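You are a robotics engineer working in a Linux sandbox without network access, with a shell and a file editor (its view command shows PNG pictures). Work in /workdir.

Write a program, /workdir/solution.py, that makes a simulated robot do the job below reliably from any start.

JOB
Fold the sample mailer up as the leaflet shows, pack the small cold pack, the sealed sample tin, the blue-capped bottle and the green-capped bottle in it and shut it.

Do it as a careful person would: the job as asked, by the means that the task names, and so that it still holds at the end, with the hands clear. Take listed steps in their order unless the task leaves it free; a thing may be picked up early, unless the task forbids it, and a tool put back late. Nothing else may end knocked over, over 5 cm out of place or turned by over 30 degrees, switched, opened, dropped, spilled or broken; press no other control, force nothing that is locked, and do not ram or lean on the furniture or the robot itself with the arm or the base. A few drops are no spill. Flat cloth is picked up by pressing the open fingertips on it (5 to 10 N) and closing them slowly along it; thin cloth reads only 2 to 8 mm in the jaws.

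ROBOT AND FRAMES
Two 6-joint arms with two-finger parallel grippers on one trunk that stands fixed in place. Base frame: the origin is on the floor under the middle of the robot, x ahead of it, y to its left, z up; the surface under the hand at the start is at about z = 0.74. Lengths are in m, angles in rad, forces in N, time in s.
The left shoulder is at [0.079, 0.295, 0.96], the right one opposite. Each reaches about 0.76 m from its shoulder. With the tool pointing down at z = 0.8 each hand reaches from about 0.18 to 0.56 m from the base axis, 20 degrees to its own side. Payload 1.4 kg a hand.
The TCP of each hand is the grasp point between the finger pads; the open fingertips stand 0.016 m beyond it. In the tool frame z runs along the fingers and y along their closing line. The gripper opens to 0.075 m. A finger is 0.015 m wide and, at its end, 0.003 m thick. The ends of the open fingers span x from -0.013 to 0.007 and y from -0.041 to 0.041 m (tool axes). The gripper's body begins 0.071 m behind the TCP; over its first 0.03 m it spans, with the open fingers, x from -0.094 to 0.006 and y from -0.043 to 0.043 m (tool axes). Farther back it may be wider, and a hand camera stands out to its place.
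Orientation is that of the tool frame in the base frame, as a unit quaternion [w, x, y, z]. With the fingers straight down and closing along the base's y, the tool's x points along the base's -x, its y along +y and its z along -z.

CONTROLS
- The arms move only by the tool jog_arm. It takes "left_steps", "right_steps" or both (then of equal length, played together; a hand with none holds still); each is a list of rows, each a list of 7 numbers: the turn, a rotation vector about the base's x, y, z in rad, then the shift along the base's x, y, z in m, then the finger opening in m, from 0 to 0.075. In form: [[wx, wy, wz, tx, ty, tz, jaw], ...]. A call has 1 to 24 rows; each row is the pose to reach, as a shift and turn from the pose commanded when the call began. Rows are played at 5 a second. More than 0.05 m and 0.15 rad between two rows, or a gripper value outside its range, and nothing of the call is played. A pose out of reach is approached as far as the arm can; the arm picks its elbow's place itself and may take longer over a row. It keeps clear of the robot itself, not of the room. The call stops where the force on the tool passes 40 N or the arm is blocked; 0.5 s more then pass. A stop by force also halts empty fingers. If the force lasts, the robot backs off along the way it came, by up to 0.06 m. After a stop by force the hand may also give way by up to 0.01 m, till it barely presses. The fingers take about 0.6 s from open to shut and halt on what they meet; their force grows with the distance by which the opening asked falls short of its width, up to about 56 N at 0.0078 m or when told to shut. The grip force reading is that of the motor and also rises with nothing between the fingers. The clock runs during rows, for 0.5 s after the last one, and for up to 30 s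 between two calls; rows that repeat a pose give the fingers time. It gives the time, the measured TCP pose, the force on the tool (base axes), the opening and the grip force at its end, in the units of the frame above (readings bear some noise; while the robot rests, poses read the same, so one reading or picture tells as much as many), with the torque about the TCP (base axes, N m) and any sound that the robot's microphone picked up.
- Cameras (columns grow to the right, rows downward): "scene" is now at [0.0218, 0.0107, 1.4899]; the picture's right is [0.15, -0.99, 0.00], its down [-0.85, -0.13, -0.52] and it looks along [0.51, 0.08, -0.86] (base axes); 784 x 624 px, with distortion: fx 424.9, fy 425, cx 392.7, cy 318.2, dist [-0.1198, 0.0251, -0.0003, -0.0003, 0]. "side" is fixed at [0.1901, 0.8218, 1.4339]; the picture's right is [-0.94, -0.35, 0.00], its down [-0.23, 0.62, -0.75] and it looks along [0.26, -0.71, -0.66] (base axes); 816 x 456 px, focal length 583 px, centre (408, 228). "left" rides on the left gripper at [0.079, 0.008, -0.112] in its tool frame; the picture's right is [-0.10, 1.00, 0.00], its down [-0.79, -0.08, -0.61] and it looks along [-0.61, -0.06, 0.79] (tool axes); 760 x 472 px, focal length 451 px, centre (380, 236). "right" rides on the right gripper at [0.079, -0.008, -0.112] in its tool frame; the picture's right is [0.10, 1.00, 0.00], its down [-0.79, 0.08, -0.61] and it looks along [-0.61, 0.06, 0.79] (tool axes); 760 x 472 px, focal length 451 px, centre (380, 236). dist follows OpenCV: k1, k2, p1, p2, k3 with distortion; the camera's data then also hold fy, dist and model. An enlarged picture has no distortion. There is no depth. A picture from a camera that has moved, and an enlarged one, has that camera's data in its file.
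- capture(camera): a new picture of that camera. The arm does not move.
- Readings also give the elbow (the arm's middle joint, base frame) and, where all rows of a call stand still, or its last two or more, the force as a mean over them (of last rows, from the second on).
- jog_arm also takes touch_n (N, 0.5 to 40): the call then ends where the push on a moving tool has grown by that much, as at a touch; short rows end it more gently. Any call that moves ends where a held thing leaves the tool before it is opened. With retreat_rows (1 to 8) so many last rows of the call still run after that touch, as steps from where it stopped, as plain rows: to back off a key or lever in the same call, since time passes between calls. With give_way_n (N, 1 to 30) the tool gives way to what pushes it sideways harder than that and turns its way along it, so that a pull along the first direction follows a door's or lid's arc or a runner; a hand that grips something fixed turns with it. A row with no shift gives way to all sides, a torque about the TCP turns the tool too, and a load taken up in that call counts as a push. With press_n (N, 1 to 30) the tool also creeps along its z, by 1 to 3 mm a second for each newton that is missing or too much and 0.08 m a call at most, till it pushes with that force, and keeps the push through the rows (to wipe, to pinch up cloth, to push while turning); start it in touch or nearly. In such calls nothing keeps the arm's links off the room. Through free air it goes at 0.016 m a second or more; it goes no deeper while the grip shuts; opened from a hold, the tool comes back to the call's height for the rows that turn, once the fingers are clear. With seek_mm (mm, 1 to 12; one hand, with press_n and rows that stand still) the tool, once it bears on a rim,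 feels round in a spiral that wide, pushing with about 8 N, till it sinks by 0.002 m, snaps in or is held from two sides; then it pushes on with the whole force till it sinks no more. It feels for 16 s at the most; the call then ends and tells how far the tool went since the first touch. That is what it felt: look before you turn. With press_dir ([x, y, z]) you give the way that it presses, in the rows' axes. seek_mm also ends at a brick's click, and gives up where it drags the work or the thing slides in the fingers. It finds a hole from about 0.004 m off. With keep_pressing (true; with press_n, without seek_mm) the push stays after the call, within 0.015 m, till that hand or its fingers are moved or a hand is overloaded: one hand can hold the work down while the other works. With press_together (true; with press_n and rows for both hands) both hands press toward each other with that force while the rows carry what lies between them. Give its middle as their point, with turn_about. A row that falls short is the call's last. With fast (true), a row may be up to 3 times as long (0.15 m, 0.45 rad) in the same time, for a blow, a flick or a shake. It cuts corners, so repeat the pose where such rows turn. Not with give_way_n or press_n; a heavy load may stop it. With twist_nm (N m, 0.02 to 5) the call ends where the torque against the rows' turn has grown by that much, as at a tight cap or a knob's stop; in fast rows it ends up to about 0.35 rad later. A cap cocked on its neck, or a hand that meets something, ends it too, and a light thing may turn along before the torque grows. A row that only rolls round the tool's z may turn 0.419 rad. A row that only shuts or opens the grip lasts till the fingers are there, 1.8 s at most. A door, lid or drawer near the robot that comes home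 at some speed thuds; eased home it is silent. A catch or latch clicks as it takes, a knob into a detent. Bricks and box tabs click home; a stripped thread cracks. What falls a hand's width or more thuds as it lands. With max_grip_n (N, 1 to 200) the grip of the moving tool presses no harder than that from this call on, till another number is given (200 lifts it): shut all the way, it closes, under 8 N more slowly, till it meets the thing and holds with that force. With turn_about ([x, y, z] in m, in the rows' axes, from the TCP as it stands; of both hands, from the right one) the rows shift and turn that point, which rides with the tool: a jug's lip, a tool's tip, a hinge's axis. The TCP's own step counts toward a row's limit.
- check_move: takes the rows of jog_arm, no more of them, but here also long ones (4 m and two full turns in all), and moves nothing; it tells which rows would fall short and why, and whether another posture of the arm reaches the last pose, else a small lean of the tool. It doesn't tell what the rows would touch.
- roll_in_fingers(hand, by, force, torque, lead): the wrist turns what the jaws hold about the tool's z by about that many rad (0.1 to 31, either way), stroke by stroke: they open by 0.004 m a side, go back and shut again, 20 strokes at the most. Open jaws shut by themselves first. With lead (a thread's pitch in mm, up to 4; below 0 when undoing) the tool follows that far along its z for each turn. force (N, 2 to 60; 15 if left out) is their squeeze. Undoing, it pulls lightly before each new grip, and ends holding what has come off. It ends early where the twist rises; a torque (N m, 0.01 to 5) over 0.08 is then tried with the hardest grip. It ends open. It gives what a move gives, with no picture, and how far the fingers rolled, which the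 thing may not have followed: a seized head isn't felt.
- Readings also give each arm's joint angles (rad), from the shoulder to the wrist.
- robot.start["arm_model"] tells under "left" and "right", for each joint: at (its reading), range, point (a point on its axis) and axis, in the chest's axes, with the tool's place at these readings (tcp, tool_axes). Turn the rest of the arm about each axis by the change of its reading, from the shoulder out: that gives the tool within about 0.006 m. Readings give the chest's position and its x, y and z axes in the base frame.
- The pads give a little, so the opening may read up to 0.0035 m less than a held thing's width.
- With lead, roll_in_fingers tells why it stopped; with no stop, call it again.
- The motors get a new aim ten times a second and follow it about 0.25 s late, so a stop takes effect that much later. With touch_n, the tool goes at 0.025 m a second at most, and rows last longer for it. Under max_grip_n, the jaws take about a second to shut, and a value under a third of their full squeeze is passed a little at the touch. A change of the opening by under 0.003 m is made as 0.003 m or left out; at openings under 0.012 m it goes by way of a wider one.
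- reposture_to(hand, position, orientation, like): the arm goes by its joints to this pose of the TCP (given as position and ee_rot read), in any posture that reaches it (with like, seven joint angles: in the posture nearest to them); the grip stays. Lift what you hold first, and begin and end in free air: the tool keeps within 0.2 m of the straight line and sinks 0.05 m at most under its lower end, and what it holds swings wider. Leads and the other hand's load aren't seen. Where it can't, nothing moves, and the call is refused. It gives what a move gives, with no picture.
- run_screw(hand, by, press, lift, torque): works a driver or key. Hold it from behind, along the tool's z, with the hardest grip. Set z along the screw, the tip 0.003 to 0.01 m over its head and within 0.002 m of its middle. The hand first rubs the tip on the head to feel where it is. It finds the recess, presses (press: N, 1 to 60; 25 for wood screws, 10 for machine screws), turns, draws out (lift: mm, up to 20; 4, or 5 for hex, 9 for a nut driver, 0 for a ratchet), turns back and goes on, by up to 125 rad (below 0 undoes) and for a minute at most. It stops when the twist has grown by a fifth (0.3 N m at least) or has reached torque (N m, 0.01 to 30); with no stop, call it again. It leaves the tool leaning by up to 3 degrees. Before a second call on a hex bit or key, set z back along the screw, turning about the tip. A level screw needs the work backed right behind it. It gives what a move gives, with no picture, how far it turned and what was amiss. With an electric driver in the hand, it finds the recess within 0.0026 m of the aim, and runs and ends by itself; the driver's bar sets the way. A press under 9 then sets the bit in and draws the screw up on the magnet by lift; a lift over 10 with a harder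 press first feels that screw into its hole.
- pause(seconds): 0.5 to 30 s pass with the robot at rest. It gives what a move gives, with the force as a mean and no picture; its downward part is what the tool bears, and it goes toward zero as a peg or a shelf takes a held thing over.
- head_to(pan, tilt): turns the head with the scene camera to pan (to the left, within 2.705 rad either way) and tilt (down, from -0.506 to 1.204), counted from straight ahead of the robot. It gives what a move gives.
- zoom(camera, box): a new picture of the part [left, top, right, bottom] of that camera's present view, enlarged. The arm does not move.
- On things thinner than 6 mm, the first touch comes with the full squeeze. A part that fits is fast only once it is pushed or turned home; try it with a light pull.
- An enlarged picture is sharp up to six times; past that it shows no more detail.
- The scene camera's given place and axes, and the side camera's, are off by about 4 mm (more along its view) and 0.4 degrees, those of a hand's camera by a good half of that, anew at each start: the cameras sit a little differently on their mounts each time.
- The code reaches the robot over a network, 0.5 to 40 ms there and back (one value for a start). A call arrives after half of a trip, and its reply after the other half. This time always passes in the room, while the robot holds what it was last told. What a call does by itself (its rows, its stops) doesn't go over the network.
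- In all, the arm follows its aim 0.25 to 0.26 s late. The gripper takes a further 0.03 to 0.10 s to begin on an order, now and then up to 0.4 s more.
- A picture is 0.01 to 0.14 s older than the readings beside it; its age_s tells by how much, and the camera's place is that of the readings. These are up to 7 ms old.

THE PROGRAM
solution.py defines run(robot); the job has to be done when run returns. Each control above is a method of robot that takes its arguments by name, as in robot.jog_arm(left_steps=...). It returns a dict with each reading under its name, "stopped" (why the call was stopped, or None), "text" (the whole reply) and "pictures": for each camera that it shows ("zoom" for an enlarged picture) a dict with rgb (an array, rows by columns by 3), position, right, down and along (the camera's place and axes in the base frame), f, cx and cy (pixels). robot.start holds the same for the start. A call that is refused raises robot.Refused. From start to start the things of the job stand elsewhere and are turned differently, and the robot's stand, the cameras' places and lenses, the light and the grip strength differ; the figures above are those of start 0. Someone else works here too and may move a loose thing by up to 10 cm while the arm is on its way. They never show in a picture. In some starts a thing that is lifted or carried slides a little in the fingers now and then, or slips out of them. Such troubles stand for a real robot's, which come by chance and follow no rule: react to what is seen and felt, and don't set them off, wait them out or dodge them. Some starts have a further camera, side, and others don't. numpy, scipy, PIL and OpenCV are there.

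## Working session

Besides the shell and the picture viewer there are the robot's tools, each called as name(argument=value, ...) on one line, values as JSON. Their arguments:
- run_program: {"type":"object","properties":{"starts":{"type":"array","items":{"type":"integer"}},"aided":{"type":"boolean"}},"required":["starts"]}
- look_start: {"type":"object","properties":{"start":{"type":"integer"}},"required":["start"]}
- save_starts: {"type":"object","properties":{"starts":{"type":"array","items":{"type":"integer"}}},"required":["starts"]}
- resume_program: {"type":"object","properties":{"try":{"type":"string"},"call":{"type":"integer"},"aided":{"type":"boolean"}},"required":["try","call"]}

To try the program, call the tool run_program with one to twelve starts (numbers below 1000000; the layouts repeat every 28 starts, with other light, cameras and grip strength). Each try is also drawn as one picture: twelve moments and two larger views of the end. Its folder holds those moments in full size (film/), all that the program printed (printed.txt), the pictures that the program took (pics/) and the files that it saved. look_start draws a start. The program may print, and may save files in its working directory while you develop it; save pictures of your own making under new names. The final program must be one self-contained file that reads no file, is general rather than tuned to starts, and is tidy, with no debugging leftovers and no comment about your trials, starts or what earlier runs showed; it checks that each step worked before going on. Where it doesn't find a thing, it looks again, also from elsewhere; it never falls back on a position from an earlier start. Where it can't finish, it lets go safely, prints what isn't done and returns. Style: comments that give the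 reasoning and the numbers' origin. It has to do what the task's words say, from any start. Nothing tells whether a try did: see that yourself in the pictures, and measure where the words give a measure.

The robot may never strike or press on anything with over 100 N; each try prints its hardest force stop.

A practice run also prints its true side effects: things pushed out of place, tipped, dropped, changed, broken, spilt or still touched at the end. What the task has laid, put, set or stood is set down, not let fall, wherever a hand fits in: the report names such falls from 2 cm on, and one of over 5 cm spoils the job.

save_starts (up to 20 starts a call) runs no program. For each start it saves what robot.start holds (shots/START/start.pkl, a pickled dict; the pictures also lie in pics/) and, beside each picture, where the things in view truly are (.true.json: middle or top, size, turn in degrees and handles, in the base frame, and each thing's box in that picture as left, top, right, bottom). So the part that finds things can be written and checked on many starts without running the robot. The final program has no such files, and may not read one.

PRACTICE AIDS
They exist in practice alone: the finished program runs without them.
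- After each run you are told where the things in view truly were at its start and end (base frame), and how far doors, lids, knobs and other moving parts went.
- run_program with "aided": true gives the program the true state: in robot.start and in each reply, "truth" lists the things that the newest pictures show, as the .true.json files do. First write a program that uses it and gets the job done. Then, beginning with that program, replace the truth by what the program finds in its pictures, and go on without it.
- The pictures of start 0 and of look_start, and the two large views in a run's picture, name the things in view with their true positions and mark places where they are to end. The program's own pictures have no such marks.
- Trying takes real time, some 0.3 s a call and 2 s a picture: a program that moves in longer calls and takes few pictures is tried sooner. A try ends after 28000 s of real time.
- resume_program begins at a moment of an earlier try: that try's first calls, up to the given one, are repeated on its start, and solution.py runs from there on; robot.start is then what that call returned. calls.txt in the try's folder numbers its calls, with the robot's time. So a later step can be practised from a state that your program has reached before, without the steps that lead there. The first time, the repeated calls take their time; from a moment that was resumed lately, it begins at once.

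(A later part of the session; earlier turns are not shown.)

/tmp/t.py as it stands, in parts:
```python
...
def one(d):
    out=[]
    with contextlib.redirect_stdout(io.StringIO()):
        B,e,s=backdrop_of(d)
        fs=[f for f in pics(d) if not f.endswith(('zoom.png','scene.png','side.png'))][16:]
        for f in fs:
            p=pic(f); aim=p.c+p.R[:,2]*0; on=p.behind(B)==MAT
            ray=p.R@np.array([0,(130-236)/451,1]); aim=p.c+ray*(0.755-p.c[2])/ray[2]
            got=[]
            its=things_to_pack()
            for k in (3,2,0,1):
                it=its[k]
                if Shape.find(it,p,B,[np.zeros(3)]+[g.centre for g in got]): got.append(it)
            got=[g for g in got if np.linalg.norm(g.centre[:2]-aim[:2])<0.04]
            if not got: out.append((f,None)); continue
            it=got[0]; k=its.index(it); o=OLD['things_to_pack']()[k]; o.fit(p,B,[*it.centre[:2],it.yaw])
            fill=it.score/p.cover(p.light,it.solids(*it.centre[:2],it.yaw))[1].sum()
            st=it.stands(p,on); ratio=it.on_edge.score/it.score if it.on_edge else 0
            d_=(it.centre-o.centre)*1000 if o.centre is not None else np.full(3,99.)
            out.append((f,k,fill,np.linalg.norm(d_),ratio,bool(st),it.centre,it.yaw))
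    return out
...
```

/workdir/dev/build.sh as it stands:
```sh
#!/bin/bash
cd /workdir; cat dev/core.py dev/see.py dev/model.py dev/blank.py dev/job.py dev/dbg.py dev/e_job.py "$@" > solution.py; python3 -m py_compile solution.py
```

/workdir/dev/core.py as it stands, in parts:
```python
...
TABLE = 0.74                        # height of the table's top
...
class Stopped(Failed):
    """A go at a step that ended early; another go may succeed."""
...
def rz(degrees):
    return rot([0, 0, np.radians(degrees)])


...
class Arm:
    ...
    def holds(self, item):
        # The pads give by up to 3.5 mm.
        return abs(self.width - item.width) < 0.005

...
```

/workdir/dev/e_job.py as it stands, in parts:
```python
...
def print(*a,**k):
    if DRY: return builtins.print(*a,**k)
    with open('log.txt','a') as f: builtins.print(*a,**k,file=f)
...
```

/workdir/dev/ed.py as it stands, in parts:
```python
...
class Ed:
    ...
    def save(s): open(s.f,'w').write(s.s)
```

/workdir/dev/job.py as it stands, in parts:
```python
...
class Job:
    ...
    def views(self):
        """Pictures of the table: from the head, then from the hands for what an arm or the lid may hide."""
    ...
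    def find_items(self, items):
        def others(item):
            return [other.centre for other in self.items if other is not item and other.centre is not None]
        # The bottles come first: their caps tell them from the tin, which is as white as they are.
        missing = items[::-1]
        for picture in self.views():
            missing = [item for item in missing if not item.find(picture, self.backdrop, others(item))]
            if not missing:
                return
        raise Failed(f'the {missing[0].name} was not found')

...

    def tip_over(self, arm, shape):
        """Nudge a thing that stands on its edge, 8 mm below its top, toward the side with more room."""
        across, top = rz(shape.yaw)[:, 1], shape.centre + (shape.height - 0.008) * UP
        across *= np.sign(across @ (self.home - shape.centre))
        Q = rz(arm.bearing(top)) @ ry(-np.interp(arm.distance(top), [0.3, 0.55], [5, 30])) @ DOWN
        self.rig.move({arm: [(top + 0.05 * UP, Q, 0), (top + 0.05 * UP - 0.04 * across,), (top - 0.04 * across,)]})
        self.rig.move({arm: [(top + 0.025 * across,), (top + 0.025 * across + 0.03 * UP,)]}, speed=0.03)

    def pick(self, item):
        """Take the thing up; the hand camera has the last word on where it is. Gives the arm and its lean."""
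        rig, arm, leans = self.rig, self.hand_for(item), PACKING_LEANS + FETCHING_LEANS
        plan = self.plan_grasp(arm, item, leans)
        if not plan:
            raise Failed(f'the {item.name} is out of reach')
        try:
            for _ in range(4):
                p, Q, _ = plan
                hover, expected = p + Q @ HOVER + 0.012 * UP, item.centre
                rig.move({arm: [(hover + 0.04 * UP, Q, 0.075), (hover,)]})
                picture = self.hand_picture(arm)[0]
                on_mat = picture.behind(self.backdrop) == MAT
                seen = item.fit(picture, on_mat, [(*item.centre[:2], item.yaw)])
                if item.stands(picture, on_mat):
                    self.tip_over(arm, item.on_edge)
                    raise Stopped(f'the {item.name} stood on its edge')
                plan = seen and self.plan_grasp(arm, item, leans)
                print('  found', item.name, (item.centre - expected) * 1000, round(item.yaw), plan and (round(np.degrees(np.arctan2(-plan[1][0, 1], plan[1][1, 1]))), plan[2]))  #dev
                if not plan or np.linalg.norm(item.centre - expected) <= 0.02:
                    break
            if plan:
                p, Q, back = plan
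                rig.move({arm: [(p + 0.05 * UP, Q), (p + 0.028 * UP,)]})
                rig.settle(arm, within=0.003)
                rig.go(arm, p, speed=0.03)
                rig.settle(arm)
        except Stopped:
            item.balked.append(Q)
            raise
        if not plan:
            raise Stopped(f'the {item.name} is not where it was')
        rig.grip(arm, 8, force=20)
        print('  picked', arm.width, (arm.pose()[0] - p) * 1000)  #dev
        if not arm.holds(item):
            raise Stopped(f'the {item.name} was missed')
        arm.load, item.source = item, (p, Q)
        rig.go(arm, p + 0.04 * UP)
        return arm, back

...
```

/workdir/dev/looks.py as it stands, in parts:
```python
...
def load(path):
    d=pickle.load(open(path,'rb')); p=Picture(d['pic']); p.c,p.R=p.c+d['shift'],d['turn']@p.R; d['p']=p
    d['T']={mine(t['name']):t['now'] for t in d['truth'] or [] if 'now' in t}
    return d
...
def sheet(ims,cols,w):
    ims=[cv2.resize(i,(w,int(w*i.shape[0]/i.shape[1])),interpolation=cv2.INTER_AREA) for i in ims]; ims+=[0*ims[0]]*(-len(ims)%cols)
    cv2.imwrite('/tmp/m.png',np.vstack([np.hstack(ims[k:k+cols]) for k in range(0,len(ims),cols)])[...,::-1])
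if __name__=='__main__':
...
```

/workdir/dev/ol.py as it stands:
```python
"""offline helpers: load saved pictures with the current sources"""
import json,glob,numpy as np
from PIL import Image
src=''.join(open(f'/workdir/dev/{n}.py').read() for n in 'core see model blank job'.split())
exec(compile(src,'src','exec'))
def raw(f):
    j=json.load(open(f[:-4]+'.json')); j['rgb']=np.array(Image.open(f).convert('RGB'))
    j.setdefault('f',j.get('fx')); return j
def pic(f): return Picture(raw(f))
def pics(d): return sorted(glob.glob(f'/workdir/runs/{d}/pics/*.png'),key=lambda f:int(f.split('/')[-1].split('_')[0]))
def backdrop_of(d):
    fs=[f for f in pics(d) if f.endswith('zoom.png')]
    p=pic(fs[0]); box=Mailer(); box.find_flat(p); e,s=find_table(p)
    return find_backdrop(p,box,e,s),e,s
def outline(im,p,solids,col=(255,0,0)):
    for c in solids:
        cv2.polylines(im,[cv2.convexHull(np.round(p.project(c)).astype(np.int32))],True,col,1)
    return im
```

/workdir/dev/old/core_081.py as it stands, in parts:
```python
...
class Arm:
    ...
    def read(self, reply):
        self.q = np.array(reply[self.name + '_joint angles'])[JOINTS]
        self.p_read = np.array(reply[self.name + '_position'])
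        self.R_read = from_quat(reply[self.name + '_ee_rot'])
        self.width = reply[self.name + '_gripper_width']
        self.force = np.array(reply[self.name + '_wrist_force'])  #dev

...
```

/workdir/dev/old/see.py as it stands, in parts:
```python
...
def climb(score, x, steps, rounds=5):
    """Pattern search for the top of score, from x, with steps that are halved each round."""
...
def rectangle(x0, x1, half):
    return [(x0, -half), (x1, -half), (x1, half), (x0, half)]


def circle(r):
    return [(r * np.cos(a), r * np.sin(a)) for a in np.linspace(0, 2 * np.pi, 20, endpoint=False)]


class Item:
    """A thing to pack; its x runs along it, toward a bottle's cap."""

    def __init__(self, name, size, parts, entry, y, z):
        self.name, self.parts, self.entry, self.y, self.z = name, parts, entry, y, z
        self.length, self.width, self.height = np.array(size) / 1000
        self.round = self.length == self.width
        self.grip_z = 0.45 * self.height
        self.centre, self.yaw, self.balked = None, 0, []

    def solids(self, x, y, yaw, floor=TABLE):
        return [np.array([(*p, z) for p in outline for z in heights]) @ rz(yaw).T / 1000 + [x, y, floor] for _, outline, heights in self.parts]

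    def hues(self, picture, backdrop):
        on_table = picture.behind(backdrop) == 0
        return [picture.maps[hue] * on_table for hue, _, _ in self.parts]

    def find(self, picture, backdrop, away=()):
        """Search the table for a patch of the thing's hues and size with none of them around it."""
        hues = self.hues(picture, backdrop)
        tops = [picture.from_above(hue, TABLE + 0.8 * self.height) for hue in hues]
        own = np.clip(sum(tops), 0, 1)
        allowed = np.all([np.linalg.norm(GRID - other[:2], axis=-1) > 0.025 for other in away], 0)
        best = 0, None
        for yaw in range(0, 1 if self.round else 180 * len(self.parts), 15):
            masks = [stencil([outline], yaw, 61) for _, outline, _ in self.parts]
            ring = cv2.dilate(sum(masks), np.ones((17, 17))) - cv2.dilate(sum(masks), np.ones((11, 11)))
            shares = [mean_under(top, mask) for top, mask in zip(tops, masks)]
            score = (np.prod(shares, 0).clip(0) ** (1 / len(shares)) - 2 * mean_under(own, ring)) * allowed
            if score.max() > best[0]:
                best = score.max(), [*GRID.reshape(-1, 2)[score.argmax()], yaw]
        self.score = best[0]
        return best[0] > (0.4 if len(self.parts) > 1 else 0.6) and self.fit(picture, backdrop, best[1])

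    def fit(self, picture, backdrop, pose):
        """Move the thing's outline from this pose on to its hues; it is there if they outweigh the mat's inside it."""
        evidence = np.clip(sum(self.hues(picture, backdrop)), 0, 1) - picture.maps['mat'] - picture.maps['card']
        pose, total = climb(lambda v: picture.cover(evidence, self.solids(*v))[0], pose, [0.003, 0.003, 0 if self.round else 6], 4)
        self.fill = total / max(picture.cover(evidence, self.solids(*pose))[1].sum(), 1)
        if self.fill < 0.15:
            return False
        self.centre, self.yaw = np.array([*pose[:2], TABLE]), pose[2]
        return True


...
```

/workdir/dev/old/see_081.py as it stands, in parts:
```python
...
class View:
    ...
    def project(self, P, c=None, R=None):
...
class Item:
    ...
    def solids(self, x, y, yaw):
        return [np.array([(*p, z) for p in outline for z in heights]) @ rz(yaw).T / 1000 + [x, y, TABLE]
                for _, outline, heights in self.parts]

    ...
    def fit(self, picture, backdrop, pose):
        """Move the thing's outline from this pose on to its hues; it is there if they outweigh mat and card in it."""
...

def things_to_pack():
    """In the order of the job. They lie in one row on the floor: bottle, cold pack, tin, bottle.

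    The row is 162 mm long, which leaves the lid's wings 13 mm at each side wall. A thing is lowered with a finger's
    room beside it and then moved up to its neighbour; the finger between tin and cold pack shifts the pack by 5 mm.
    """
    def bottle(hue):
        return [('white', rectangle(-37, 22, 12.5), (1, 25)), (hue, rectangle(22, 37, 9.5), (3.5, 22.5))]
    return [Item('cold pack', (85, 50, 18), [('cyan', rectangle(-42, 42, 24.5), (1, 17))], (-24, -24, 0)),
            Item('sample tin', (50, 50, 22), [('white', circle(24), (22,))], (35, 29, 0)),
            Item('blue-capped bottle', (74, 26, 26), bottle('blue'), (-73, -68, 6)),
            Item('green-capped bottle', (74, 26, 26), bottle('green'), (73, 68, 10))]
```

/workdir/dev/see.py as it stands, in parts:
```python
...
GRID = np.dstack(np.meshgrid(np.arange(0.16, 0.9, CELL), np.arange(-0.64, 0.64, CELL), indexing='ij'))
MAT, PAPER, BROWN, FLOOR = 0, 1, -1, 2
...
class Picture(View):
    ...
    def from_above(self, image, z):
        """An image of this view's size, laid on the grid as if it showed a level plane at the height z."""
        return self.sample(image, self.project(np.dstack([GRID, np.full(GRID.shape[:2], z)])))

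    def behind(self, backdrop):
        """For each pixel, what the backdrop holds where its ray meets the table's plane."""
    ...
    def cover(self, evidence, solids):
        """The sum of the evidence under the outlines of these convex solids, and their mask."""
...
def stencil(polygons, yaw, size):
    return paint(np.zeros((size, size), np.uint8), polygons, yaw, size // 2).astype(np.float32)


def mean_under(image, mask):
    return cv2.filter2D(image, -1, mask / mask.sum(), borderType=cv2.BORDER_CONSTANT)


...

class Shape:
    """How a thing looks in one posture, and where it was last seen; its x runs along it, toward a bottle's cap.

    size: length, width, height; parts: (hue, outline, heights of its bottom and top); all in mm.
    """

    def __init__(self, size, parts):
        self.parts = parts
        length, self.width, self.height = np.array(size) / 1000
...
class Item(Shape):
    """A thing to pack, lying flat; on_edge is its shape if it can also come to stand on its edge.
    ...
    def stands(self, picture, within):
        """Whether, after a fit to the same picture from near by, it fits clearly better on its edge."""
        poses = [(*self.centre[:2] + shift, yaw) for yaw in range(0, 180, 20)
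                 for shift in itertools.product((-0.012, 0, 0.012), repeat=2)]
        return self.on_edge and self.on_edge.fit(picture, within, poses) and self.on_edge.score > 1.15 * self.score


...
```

```bash
cd /workdir; cat dev/e_job.py dev/dry.py dev/blank.py; cat > /tmp/t2.py <<'EOF'
import io,contextlib,sys,pickle
exec(open('/workdir/dev/ol.py').read())
OLD={}
exec(compile(''.join(open(f).read() for f in ['/workdir/dev/old/core_081.py','/workdir/dev/old/see_081.py']),'o','exec'),OLD)
R=pickle.load(open('/tmp/R.pkl','rb'))
R=[r for r in R if r[1] is not None]
sel=sorted(R,key=lambda r:-r[3])[:12]
tiles=[]
for f,k,fill,mv,ratio,st,c,yaw in sel:
    d=f.split('/')[3]
    with contextlib.redirect_stdout(io.StringIO()):
        B,e,s=backdrop_of(d); p=pic(f); it=things_to_pack()[k]; o=OLD['things_to_pack']()[k]; o.fit(p,B,[*c[:2],yaw])
    im=p.rgb.copy(); outline(im,p,it.solids(*c[:2],yaw),(255,0,0)); outline(im,p,it.solids(*o.centre[:2],o.yaw),(255,255,0))
    u,v=p.project(c+[0,0,.01]).astype(int); im=np.pad(im,((200,200),(200,200),(0,0)))
    t=im[v+200-150:v+200+150,u+200-170:u+200+170].copy(); cv2.putText(t,f"{d[4:]} {f[-13:-4]} {mv:.0f}",(2,12),0,.45,(255,255,255)); tiles.append(t)
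Image.fromarray(np.vstack([np.hstack(tiles[i:i+4]) for i in range(0,12,4)])).save('/tmp/m.png')
print(sorted([(round(r[4],2),r[1],round(r[2],2),r[0][14:]) for r in R])[-12:])
EOF
python3 /tmp/t2.py
```

```text
PEEK=True
DRY=os.getcwd()=='/tmp/dry'
def mine(n): return n[14:].replace('lid wing','wing').replace('tuck ','')
class Spy:
    """keeps the newest truth"""
    def __init__(s,r): s.r=r; s.last=r.start; s.n=0
    def __getattr__(s,k):
        v=getattr(s.r,k)
        if k in('start','Refused') or not callable(v): return v
        def f(**a):
            s.last=v(**a); s.n+=1; return s.last
        return f
def _peek(self,p=None,half=130,cam='side',update=False,tag=''):
    if not PEEK: return
    rig=self.rig; v=getattr(rig,'sidev',None)
    if v is None or cam=='scene': cam,v,half='scene',self.head,half*0.65
    r=zoom_at(rig.robot,cam,v,self.box.at(0,0,30) if p is None else p,half)
    print('   truth',tag,tr(r))
Job.peek=_peek
_look=Job.look
def look(self,*panels,**k):
    box=self.box; panels=list(dict.fromkeys(box.loose+list(panels))); before=(box.origin.copy(),box.yaw,dict(box.angles))
    if DRY and self.edge is not None:
        self.nlook=getattr(self,'nlook',0)+1
        if hasattr(self,'planned'): box.origin,box.yaw=self.planned; box.origin=np.r_[box.origin[:2],TABLE]; del self.planned
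        self.share=1
        for p in panels: box.angles[p]+=10*(0<=box.angles[p]<20 and p in('flap','front wall'))
        return None
    pic=_look(self,*panels,**k); r=self.rig.robot.last
    T={mine(t['name']):t['now'] for t in r.get('truth',[]) if 'now' in t}; m=[t for t in r.get('truth',[]) if t['name']=='sample mailer']
    err=f"err {((box.origin[:2]-m[0]['centre'][:2])*1000).round().astype(int)} {(box.yaw-m[0]['yaw']-90+180)%360-180:.1f}" if m else ''
    print(f"LOOK t{self.rig.reply['time']:.0f}",box.origin[:2].round(3),round(box.yaw,1),f'q{self.share:.2f}',err,' '.join(f"{short('sample mailer '+p)}={box.angles[p]:.0f}/{T.get(p,float('nan')):.0f}" for p in panels),'|',' '.join(f"{short('sample mailer '+p)}={v:.0f}" for p,v in sorted(T.items()) if p not in panels and abs(v-box.angles[p])>3))
    self.nlook=getattr(self,'nlook',0)+1
    pickle.dump(dict(pic=r['pictures']['zoom'],shift=self.head_shift,turn=self.head_turn,backdrop=self.backdrop.astype(np.int8),before=before,after=(box.origin,box.yaw,dict(box.angles)),panels=panels,truth=r.get('truth'),q=[a.q for a in self.rig.arms]),open(f'look_{self.nlook:02d}.pkl','wb'))
    return pic
Job.look=look
def tip(a): return box.local(a.pose()[0]).round(1)
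def begin(robot,path=None):
    global rig,L,R,job,box
    robot=Spy(robot)
    if path: job=load_state(robot,path)
    else:
        job=Job(robot)
        job.rig.sidev=View(robot.start['pictures']['side']) if 'side' in robot.start['pictures'] else None
    rig=job.rig; L,R=rig.arms; box=job.box
def stages(first=None,last=None):
    S=dict(zip('survey cal_left cal_right make_room turn_blank keep_room lift_edges back_wall front_wall square_up rb_ear rf_ear lb_ear lf_ear side_walls pack0 pack1 pack2 pack3 flap left_wing right_wing shut'.split(),(f for _,f in job.steps()),strict=True)); names=list(S)
    for n in names[names.index(first) if first else 0:names.index(last)+1 if last else None]:
        print('==',n); S[n](); save_state(job,n)
import builtins, traceback
def print(*a,**k):
    if DRY: return builtins.print(*a,**k)
    with open('log.txt','a') as f: builtins.print(*a,**k,file=f)
def guard(f):
    def run(robot):
        try: f(robot); msg='DONE'
        except Failed as e: msg=f'FAILED {e}'
        except Exception: msg=traceback.format_exc()[-600:]
        print(msg); builtins.print(msg)
    return run
"""dry run of solution.py against an ideal robot: python errors, IK misses, arm-arm and beam gaps"""
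import sys, os, pickle, numpy as np
os.makedirs('/tmp/dry',exist_ok=True); os.chdir('/tmp/dry')
G={'__name__':'devmod'}; exec(open('/workdir/solution.py').read(),G); exec(open('/workdir/dev/geo.py').read(),G)
class Fake:
    class Refused(Exception): pass
    def __init__(s):
        s.s0=pickle.load(open('/workdir/shots/%s/start.pkl'%os.environ.get('S',0),'rb')); s.arms={n:G['Arm'](n,s.s0) for n in ('left','right')}
        s.t=0; s.n=0; s.jaw={n:0.075 for n in s.arms}; s.start=dict(s.s0); s.rig=None
        s.truth=None
    def sync(s,rig):
        s.rig=rig
        for a in rig.arms: b=s.arms[a.name]; b.q=a.q.copy(); b.cmd=a.cmd; s.jaw[a.name]=a.jaw
    def reply(s):
        r={'time':round(s.t,1),'stopped':None,'text':'heard: click' if s.width()==0.009 else '','pictures':{k:s.s0['pictures']['scene' if k=='zoom' else k] for k in ('left','right','scene','side','zoom')}}
        r['truth']=[]
        for n,a in s.arms.items():
            p,R=a.chain(a.q)[:2]; r[n+'_joint angles']=list(np.insert(a.q,2,0)); r[n+'_position']=list(p); r[n+'_ee_rot']=G['to_quat'](R)
            r[n+'_gripper_width']=s.jaw[n] if s.jaw[n]>0 else s.width(); r[n+'_wrist_force']=[0,0,0]; r[n+'_torque']=[0,0,0]; r[n+'_gripper_force']=0
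        return r
    def width(s):
        f=sys._getframe()
        while f:
            if 'item' in f.f_locals and f.f_code.co_name in('pick','place','set_down','set_aside'): return f.f_locals['item'].width
            if f.f_code.co_name=='span_fold': return 0.06
            if f.f_code.co_name=='seat_side': return 0.009
            f=f.f_back
        return 0.002
    def goto(s,n,p,R):
        a=s.arms[n]; a.q,miss=a.solve(p+R@G['TIP'],R,a.q); return miss
    def check(s):
        S={n:G['arm_spheres'](a,a.q,s.jaw[n]) for n,a in s.arms.items()}
        return G['gap'](S['left'],S['right']),min(G['beam'](x) for x in S.values())
    def jog_arm(s,**k):
        s.n+=1; rows={n:k[n+'_steps'] for n in s.arms if n+'_steps' in k}; c0={n:s.arms[n].cmd for n in rows}; worst=((999,),999); miss=0
        for i in range(len(next(iter(rows.values())))):
            for n in rows:
                r=rows[n][i]; a=s.arms[n]; a.cmd=(c0[n][0]+r[3:6],G['rot'](r[:3])@c0[n][1]); miss=max(miss,s.goto(n,*a.cmd)); s.jaw[n]=r[6]
            s.t+=0.2
            if i%3==0 or i==len(rows[n])-1:
                g,b=s.check(); worst=(min(worst[0],g),min(worst[1],b))
        s.t+=0.5
        if worst[0][0]<9 or worst[1]<15 or miss>0.003: print(f'  DRY call {s.n}: gap {worst[0]} beam {worst[1]} miss {miss:.3f}', [f.lineno for f in __import__('traceback').extract_stack()[1:-4]][-2:])
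        return s.reply()
    def reposture_to(s,hand,position,orientation,like=None):
        s.arms[hand].cmd=(np.array(position),G['from_quat'](orientation)); s.goto(hand,*s.arms[hand].cmd); s.t+=2; return s.reply()
    def pause(s,seconds): s.t+=seconds; return s.reply()
    def capture(s,camera): return s.reply()
    def zoom(s,camera,box): return s.reply()
    def head_to(s,**k): return s.reply()
robot=Fake(); ls=G['load_state']
def load_state(rb,path):
    obj=ls(rb,path); robot.sync(getattr(obj,'rig',obj)); return obj
G['load_state']=load_state; G['save_state']=lambda *a: None
import json,glob
lc=G['locate_camera']
G['locate_camera']=lambda v,b,r: lc(v,b,r) if r[0]<10 else (v.c,v.R,np.eye(6),True)
G['Arm'].calibrate=lambda s: s.aim_here()
T={t['name']:t for f in glob.glob('/workdir/shots/%s/pics/*.true.json'%os.environ.get('S',0)) for t in json.load(open(f))['things']}
def find(s,picture,backdrop,away=()):
    if s.centre is None: t=[x for k,x in T.items() if s.name in k][0]; s.centre=np.array([*t['centre'][:2],0.74]); s.yaw=t['yaw']
    s.score=s.fill=1; return True
G['Item'].find=G['Item'].fit=find
def find_backdrop(picture,box,e,sides):
    g=G['GRID']; return ((g[...,0]>e+0.44)&(abs(g[...,1]-box.origin[1])<0.25)).astype(np.float32)
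G['find_backdrop']=find_backdrop
G['Job'].seen_inside=lambda s,i: float(np.linalg.norm(i.centre-s.box.origin)<0.1); G['Mailer'].printed_angle=lambda s,p: 91 if s.angles['lid']>80 else None
G['Picture'].__init__=(lambda f: lambda s,pic: f(s,pic) if getattr(G.get('job'),'edge',None) is None else G['View'].__init__(s,pic))(G['Picture'].__init__)
G['run'](robot); print('dry time',round(robot.t),'calls',robot.n)


# ------------------------------------------------------------------------------ the flat blank as a calibration target

# The left half of the blank's cut edges, with the card on their right, and the two slots for the side wall's tabs.
CUT_EDGES = [
    [(-108.3, 0), (-109.8, 5.6), (-113.8, 9.6), (-119.3, 11.2), (-119.3, 100.2)],
    [(-117.1, 100.2), (-116, 124.8), (-101.6, 150), (-60.5, 150)],
    [(-55.6, 152), (-55.6, 168.7)], [(-51.9, 168.7), (-47.8, 237)],
    [(47.8, 237), (51.9, 168.7)], [(55.5, 168.7), (55.5, 152)],
    [(61.5, 150), (101.6, 150), (116, 124.8), (117.1, 100.2)],
    [(124.3, 103), (128.3, 112), (134.2, 120.8), (142.2, 129.8), (153, 139), (166.6, 148.3), (198.3, 148.3),
     (218.3, 93.3)],
    [(224.5, 87.7), (262, 87.7), (270, 86.2), (277.6, 81.4), (282.4, 74.2), (284, 65.8), (284, 0)],
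    [(17, 94.5), (40, 94.5), (40, 99), (17, 99), (17, 94.5)],
    [(-40, 94.5), (-17, 94.5), (-17, 99), (-40, 99), (-40, 94.5)]]


def edge_samples(box):
    """Points every 3 mm along the cut edges of the flat blank, and their outward normals, in the base frame."""
    points, normals = [], []
    for line in CUT_EDGES:
        for a, b in zip(np.array(line[:-1]), np.array(line[1:])):
            d, length = unit(b - a), np.linalg.norm(b - a) - 2
            n = max(1, int(length / 3))
            for t, s in itertools.product((np.arange(n) + 0.5) / n, (1, -1)):
                x, y = a + d * (1 + t * length)
                points.append((x / 1000, s * y / 1000, BOARD))
                normals.append((-d[1], s * d[0], 0))
    return box.origin + points @ box.R.T, normals @ box.R.T


def card_maps(rgb):
    """How card-coloured each pixel is (0 to 1, linear across an edge), and where the robot's black parts are."""
    f = cv2.GaussianBlur(rgb.astype(np.float32), (0, 0), 0.8)
    brown, light = f[..., 0] - 0.5 * (f[..., 1] + f[..., 2]), f.mean(2)
    card = brown >= 0.6 * np.percentile(brown, 99)
    brown /= max(np.median(brown[card]), 1.0)
    square = np.ones((7, 7), np.uint8)
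    dark = ((light < 0.5 * np.median(light[card])) & (brown < 0.3)).astype(np.uint8)
    return np.clip(brown, 0, 1), cv2.dilate(cv2.morphologyEx(dark, cv2.MORPH_OPEN, square), square).astype(np.float32)


def locate_camera(view, box, radii):
    """The camera pose at which the flat blank's edges lie on those in the view, sought within these radii (px).

    Gives the pose, a matrix that weighs an error of it by its certainty, and whether enough of the edges fit.
    """
    P, N = edge_samples(box)
    card, dark = card_maps(view.rgb)
    c, R = view.c, view.R
    for r in np.repeat(radii, 2):
        uv = view.project(P, c, R)
        tangent = view.project(P + 1e-3 * np.cross(UP, N), c, R) - uv
        n = unit(np.c_[tangent[:, 1], -tangent[:, 0]] + 1e-9)
        n *= np.sign((n * (view.project(P + 1e-3 * N, c, R) - uv)).sum(1))[:, None]
        # Along each normal, the nearest place where card ends and no finger is in the way.
        ds = max(0.5, r / 20)
        s = np.arange(-r - 2 * ds, r + 2.1 * ds, ds)
        g, hidden = view.sample(card, along(uv, n, s)), view.sample(dark, along(uv, n, s), 1) > 0
        ends = (g[:, :-1] >= 0.5) & (g[:, 1:] < 0.5) & ~hidden[:, :-1] & ~hidden[:, 1:]
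        at = s[:-1] + ds * (g[:, :-1] - 0.5) / np.maximum(g[:, :-1] - g[:, 1:], 1e-6)
        ok = ends.any(1) & ((P - c) @ R[:, 2] > 0.03)
        y = at[np.arange(len(P)), np.argmin(np.where(ends, np.abs(at), 1e9), 1)][ok]
        J = np.stack([((view.project(P[ok], c + e[:3], rot(e[3:]) @ R) - uv[ok]) * n[ok]).sum(1) / 1e-5
                      for e in 1e-5 * np.eye(6)], 1)
        w = np.ones(len(y))
        for _ in range(5):
            H = J.T @ (J * w[:, None])
            x = np.linalg.solve(H + r * r * np.diag([1e3] * 3 + [10.0] * 3), J.T @ (w * y))
            w = 1 / (1 + ((y - J @ x) / (r / 5)) ** 2) ** 2
        c, R = c + x[:3], rot(x[3:]) @ R
    # About ten neighbouring points share one error, and an arm repeats a pose only to 0.6 mm and 0.002 rad.
    scatter = 10 * np.linalg.inv(H + np.eye(6)) + np.diag([0.0006 ** 2] * 3 + [0.002 ** 2] * 3)
    fitting, in_view = (np.abs(y) < 1.5).sum(), (~hidden.any(1)).sum()
    print('sight', fitting, in_view, ((c - view.c) * 1000).round(1), np.degrees(rotvec(R @ view.R.T)).round(1))  #dev
    return c, R, np.linalg.cholesky(np.linalg.inv(scatter)).T, fitting >= max(80, 0.7 * in_view)
[(0.99, 1, np.float64(0.77), '080_start17/pics/112_right.png'), (0.99, 1, np.float64(0.78), '081_start300/pics/090_right.png'), (0.99, 1, np.float64(0.8), '081_start26/pics/127_right.png'), (0.99, 1, np.float64(0.81), '081_start26/pics/518_right.png'), (1.0, 1, np.float64(0.64), '081_start300/pics/506_right.png'), (1.0, 1, np.float64(0.78), '080_start17/pics/508_right.png'), (1.0, 1, np.float64(0.82), '080_start21/pics/511_right.png'), (1.03, 1, np.float64(0.97), '080_start15/pics/537_right.png'), (1.04, 1, np.float64(0.95), '081_start25/pics/545_right.png'), (1.11, 1, np.float64(0.97), '080_start15/pics/113_right.png'), (1.16, 0, np.float64(0.92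), '080_start16/pics/480_right.png'), (1.17, 1, np.float64(0.99), '080_start16/pics/534_right.png')]
```

View /tmp/m.png

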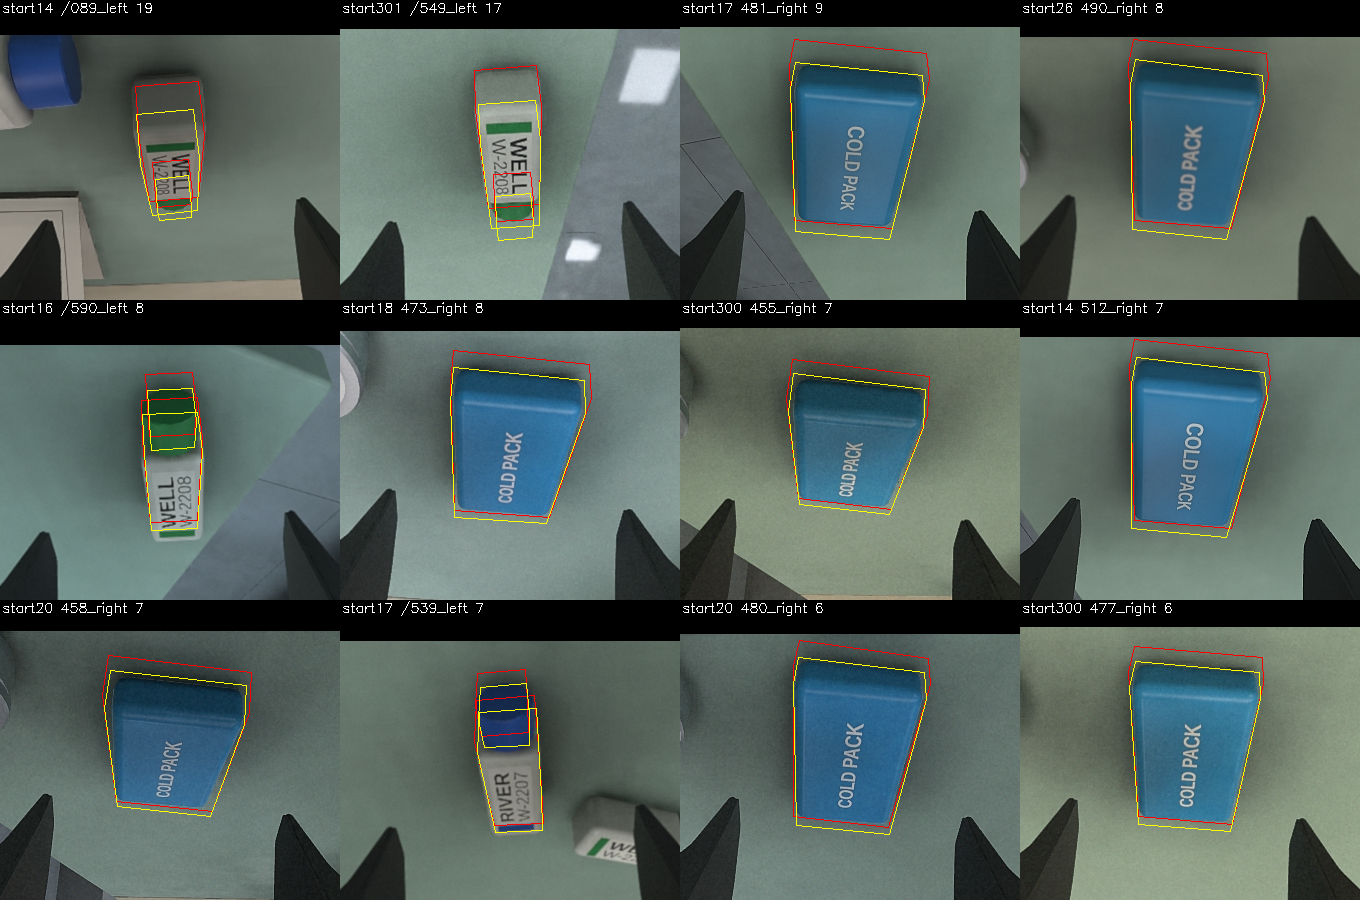

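```bash
cd /workdir; cat dev/ed.py; python3 - <<'EOF'
s=open('dev/see.py').read()
i=s.index('class Shape:')
new='''class Item:
    """A thing to pack, and where it was last seen; its x runs along it, toward a bottle's cap.

    berth: the y in the mailer at which it is lowered, the y at which it is set down, and how much higher the
    fingers stay there to clear its neighbour. postures: for each way in which it comes to rest, flat first, its
    length, width and height, and its parts (hue, outline, heights of bottom and top). All these are in mm.
    """

    def __init__(self, name, berth, *postures):
        self.name, self.berth, self.postures = name, berth, postures
        self.assume(postures[0])
        self.grip_z = 0.45 * self.height    # the fingertips go just below the middle
        self.centre, self.yaw = None, 0
        self.source = None                  # the pose at which it was last taken
        self.balked = []                    # the grasps in which the arm has been stopped
        self.packed_at = None               # where it lies in the mailer

    def assume(self, posture):
        size, self.parts = posture
        length, self.width, self.height = np.array(size) / 1000
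        self.round = length == self.width

    def solids(self, x, y, yaw, white_sides=True):
        return [np.array([(*p, z) for p in outline for z in (heights if white_sides or hue != 'white' else heights[1:])])
                @ rz(yaw).T / 1000 + [x, y, TABLE] for hue, outline, heights in self.parts]

    def find(self, picture, backdrop, others):
        """Search the table, away from the others, for a patch of the thing's hues and size with none around it."""
        on_mat = picture.behind(backdrop) == MAT
        tops = [picture.from_above(picture.maps[hue] * on_mat, TABLE + 0.8 * self.height) for hue, _, _ in self.parts]
        own = np.clip(sum(tops), 0, 1)
        # Nearer than x = 0.22 or off the mat, white is the robot's own arm.
        allowed = np.all([GRID[..., 0] > 0.22, backdrop != FLOOR]
                         + [np.linalg.norm(GRID - other[:2], axis=-1) > 0.025 for other in others], 0)
        best = 0, None
        for yaw in range(0, 1 if self.round else 180 * len(self.parts), 15):
            masks = [stencil([outline], yaw, 61) for _, outline, _ in self.parts]
            ring = cv2.dilate(sum(masks), np.ones((17, 17))) - cv2.dilate(sum(masks), np.ones((11, 11)))
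            shares = [mean_under(top, mask) for top, mask in zip(tops, masks)]
            score = (np.prod(shares, 0).clip(0) ** (1 / len(shares)) - 2 * mean_under(own, ring)) * allowed
            if score.max() > best[0]:
                best = score.max(), [*GRID.reshape(-1, 2)[score.argmax()], yaw]
        print('  score', self.name, self.width, round(float(best[0]), 2))  #dev
        # A bottle's label takes up part of its white, so less is asked of it.
        return best[0] > (0.4 if len(self.parts) > 1 else 0.6) and self.fit(picture, on_mat, [best[1]])

    def fit(self, picture, within, poses):
        """Move the outline from the best of these poses on to its hues within a mask; gives whether it is there.

        Mat or card under the outline count against it, except on white sides, which take on their colour in the shade.
        """
        own = np.clip(sum(picture.maps[hue] for hue, _, _ in self.parts), 0, 1) * within
        other = (picture.maps['mat'] + picture.maps['card']) * within

        def score(v):
            return picture.cover(own, self.solids(*v))[0] - picture.cover(other, self.solids(*v, False))[0]
        best, pose = climb(score, max(poses, key=score), [0.003, 0.003, 0 if self.round else 6], 4)
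        area = picture.cover(own, self.solids(*pose))[1].sum()
        self.fill = best / max(area, 1); print('  fill', self.name, round(self.fill, 2))  #dev
        if best <= 0.2 * area:
            return False
        self.centre, self.yaw = np.array([*pose[:2], TABLE]), pose[2]
        return True


def things_to_pack():
    """In the order of the job. They lie in one row on the floor: bottle, cold pack, tin, bottle.

    The row is 162 mm long, which leaves the lid's wings 13 mm at each side wall. A thing is lowered with a finger's
    room beside it and then moved up to its neighbour; the finger between tin and cold pack shifts the pack by 5 mm.
    """
    def bottle(hue):
        return (74, 26, 26), [('white', rectangle(-37, 22, 12.5), (1, 25)), (hue, rectangle(22, 37, 9.5), (3.5, 22.5))]
    # A tin that slips out of the fingers may come to stand on its rim, and fits under the lid like that too.
    # Its metal mirrors the mat, except where it faces up: on the rim, that is a band 38 mm long.
    return [Item('cold pack', (-24, -24, 0), ((85, 50, 18), [('cyan', rectangle(-42, 42, 24.5), (1, 17))])),
            Item('sample tin', (35, 29, 0), ((50, 50, 22), [('white', circle(24), (20, 22))]),
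                 ((50, 22, 50), [('white', rectangle(-19, 19, 11), (8, 45))])),
            Item('blue-capped bottle', (-73, -68, 6), bottle('blue')),
            Item('green-capped bottle', (73, 68, 10), bottle('green'))]
'''
open('dev/see.py','w').write(s[:i]+new)
s=open('dev/job.py').read()
a=s.index('    def tip_over('); b=s.index('    def pick(')
s=s[:a]+s[b:]
old=s[s.index("                on_mat = picture.behind(self.backdrop) == MAT\n                seen = item.fit"):s.index("                plan = seen and self.plan_grasp")]
s=s.replace(old,"                seen = item.fit(picture, picture.behind(self.backdrop) == MAT, [(*item.centre[:2], item.yaw)])\n")
s=s.replace('''        for picture in self.views():
            missing = [item for item in missing if not item.find(picture, self.backdrop, others(item))]
            if not missing:
                return
''','''        # Only what is nowhere seen lying flat is sought in its other posture.
        for k in (0, -1):
            for item in missing:
                item.assume(item.postures[k])
            for picture in self.views():
                missing = [item for item in missing if not item.find(picture, self.backdrop, others(item))]
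                if not missing:
                    return
''')
s=s.replace('''        if not arm.holds(item):
            raise Stopped(f'the {item.name} was missed')
''','''        # The opening has the last word on the thing's posture.
        item.assume(min(item.postures, key=lambda posture: abs(posture[0][1] - 1000 * arm.width)))
        if not arm.holds(item):
            raise Stopped(f'the {item.name} was missed')
''')
open('dev/job.py','w').write(s)
s=open('/tmp/t.py').read()
s=s.replace("Shape.find(it,","it.find(").replace("fill=it.score/p.cover(p.light,it.solids(*it.centre[:2],it.yaw))[1].sum()","fill=it.fill").replace("st=it.stands(p,on); ratio=it.on_edge.score/it.score if it.on_edge else 0","st=0;ratio=0")
open('/tmp/t.py','w').write(s)
EOF
nproc; time python3 /tmp/t.py; python3 /tmp/t2.py
```

```text
import re
class Ed:
    def __init__(s,f): s.f='/workdir/dev/'+f; s.s=open(s.f).read()
    def rep(s,a,b,n=1):
        assert s.s.count(a)>=1 and (n is None or s.s.count(a)==n),(a,s.s.count(a))
        s.s=s.s.replace(a,b); return s
    def func(s,name,new,top=False):
        m=re.search(r'^def %s\(.*?(?=\n\n\S|\Z)'%name if top else r'^    def %s\(.*?(?=\n    def |\n    @|\n    # ---|\n\n\S|\Z)'%name,s.s,re.S|re.M); assert m,name
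        s.s=s.s[:m.start()]+new.strip('\n')+'\n'+s.s[m.end():] if new else s.s[:m.start()]+s.s[m.end()+1:]
        return s
    def save(s): open(s.f,'w').write(s.s)
2
none ['080_start14/pics/092_left.png', '080_start15/pics/606_left.png', '081_start303/pics/067_left.png']
0 39 fill [0.71 0.75 0.85] moved [0.  0.  0.7] ratio [0. 0.]
1 38 fill [0.64 0.78 0.9 ] moved [0.4 1.5 1.9] ratio [0. 0.]
2 39 fill [0.69 0.73 0.87] moved [0.4 1.7 4.5] ratio [0. 0.]
3 43 fill [0.52 0.63 0.79] moved [ 0.4  3.2 18.8] ratio [0. 0.]
[('080_start14/pics/089_left.png', np.float64(18.8)), ('080_start17/pics/574_left.png', np.float64(3.4)), ('080_start19/pics/606_left.png', np.float64(3.9)), ('080_start20/pics/540_left.png', np.float64(3.9)), ('080_start21/pics/088_left.png', np.float64(3.2)), ('080_start22/pics/540_left.png', np.float64(4.1)), ('081_start26/pics/575_left.png', np.float64(3.1)), ('081_start301/pics/549_left.png', np.float64(16.9)), ('081_start302/pics/517_left.png', np.float64(4.5)), ('081_start304/pics/084_left.png', np.float64(3.1))]
[(0, 3, np.float64(0.84), '080_start15/pics/635_left.png'), (0, 3, np.float64(0.84), '081_start305/pics/067_left.png'), (0, 3, np.float64(0.86), '081_start27/pics/597_left.png'), (0, 3, np.float64(0.86), '081_start306/pics/586_left.png'), (0, 3, np.float64(0.87), '080_start18/pics/066_left.png'), (0, 3, np.float64(0.87), '080_start20/pics/591_left.png'), (0, 3, np.float64(0.87), '081_start25/pics/607_left.png'), (0, 3, np.float64(0.88), '081_start25/pics/066_left.png'), (0, 3, np.float64(0.9), '080_start16/pics/088_left.png'), (0, 3, np.float64(0.9), '081_start304/pics/105_left.png'), (0, 3, np.float64(0.91), '081_start24/pics/107_left.png'), (0, 3, np.float64(0.91), '081_start304/pics/583_left.png')]
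real	2m22.445s
user	4m38.324s
sys	0m2.236s
```

View /tmp/m.png

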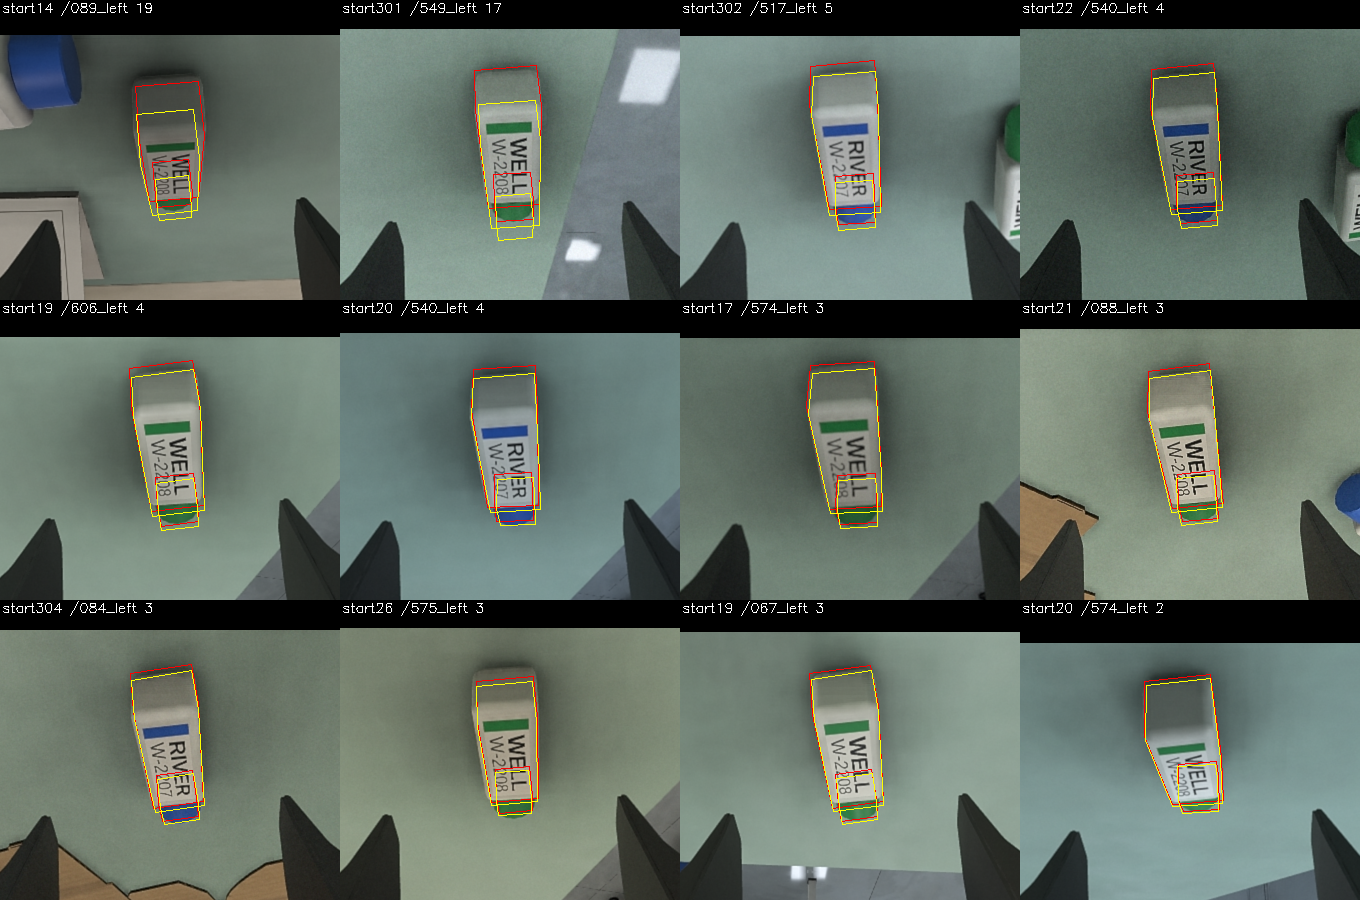

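```bash
cd /workdir; cat > /tmp/t3.py <<'EOF'
import io,contextlib,sys,pickle
exec(open('/workdir/dev/ol.py').read())
d='081_start305'; B,e,s=backdrop_of(d); tiles=[]
fs=[f for f in pics(d) if 125<int(f.split('/')[-1].split('_')[0])<175]; print([f.split('/')[-1] for f in fs])
for f in fs:
    if f.endswith(('scene.png','side.png')): continue
    p=pic(f); its=things_to_pack(); got=[]; print(f.split('/')[-1])
    with contextlib.redirect_stdout(io.StringIO()):
        for k in (3,2,0):
            if its[k].find(p,B,[np.zeros(3)]+[g.centre for g in got]): got.append(its[k])
    t=its[1]; im=p.rgb.copy()
    for k,col in ((0,(255,255,0)),(1,(255,0,0))):
        t.assume(t.postures[k])
        if t.find(p,B,[np.zeros(3)]+[g.centre for g in got]): print('   ->',k,t.centre,t.yaw); outline(im,p,t.solids(*t.centre[:2],t.yaw),col)
    tiles.append(cv2.resize(im,(600,450)))
tiles=(tiles+[0*tiles[0]]*6)[:6]
Image.fromarray(np.vstack([np.hstack(tiles[i:i+3]) for i in (0,3)])).save('/tmp/m.png')
EOF
python3 /tmp/t3.py; sed -n 120,160p runs/081_start305/calls.txt | cut -c1-160
```

```text
['130_zoom.png', '131_zoom.png', '135_right.png', '150_zoom.png', '151_zoom.png']
130_zoom.png
  score sample tin 0.05 0.93
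  fill sample tin 0.99
   -> 0 [ 0.287125 -0.197125  0.74    ] 0.0
  score sample tin 0.022 1.0
  fill sample tin 0.95
   -> 1 [ 0.283375 -0.194     0.74    ] 78.0
131_zoom.png
  score sample tin 0.05 0.94
  fill sample tin 0.99
   -> 0 [ 0.28675 -0.19675  0.74   ] 0.0
  score sample tin 0.022 1.0
  fill sample tin 0.94
   -> 1 [ 0.28225 -0.194    0.74   ] 81.0
135_right.png
  score sample tin 0.05 0.93
  fill sample tin 0.96
   -> 0 [ 0.287    -0.184375  0.74    ] 0.0
  score sample tin 0.022 0.95
  fill sample tin 0.88
   -> 1 [ 0.280375 -0.1885    0.74    ] 96.0
150_zoom.png
  score sample tin 0.05 0.47
  score sample tin 0.022 0.68
  fill sample tin 0.65
   -> 1 [0.586125 0.326    0.74    ] -4.5
151_zoom.png
  score sample tin 0.05 0.46
  score sample tin 0.022 0.88
  fill sample tin 0.79
   -> 1 [0.323   0.41425 0.74   ] 24.0
120 172.9 s reposture_to
121 174.2 s jog_arm
122 177.4 s jog_arm
123 179.1 s jog_arm
124 179.9 s reposture_to
125 179.9 s zoom
126 180.1 s zoom
127 182.8 s jog_arm
128 183.5 s jog_arm
```

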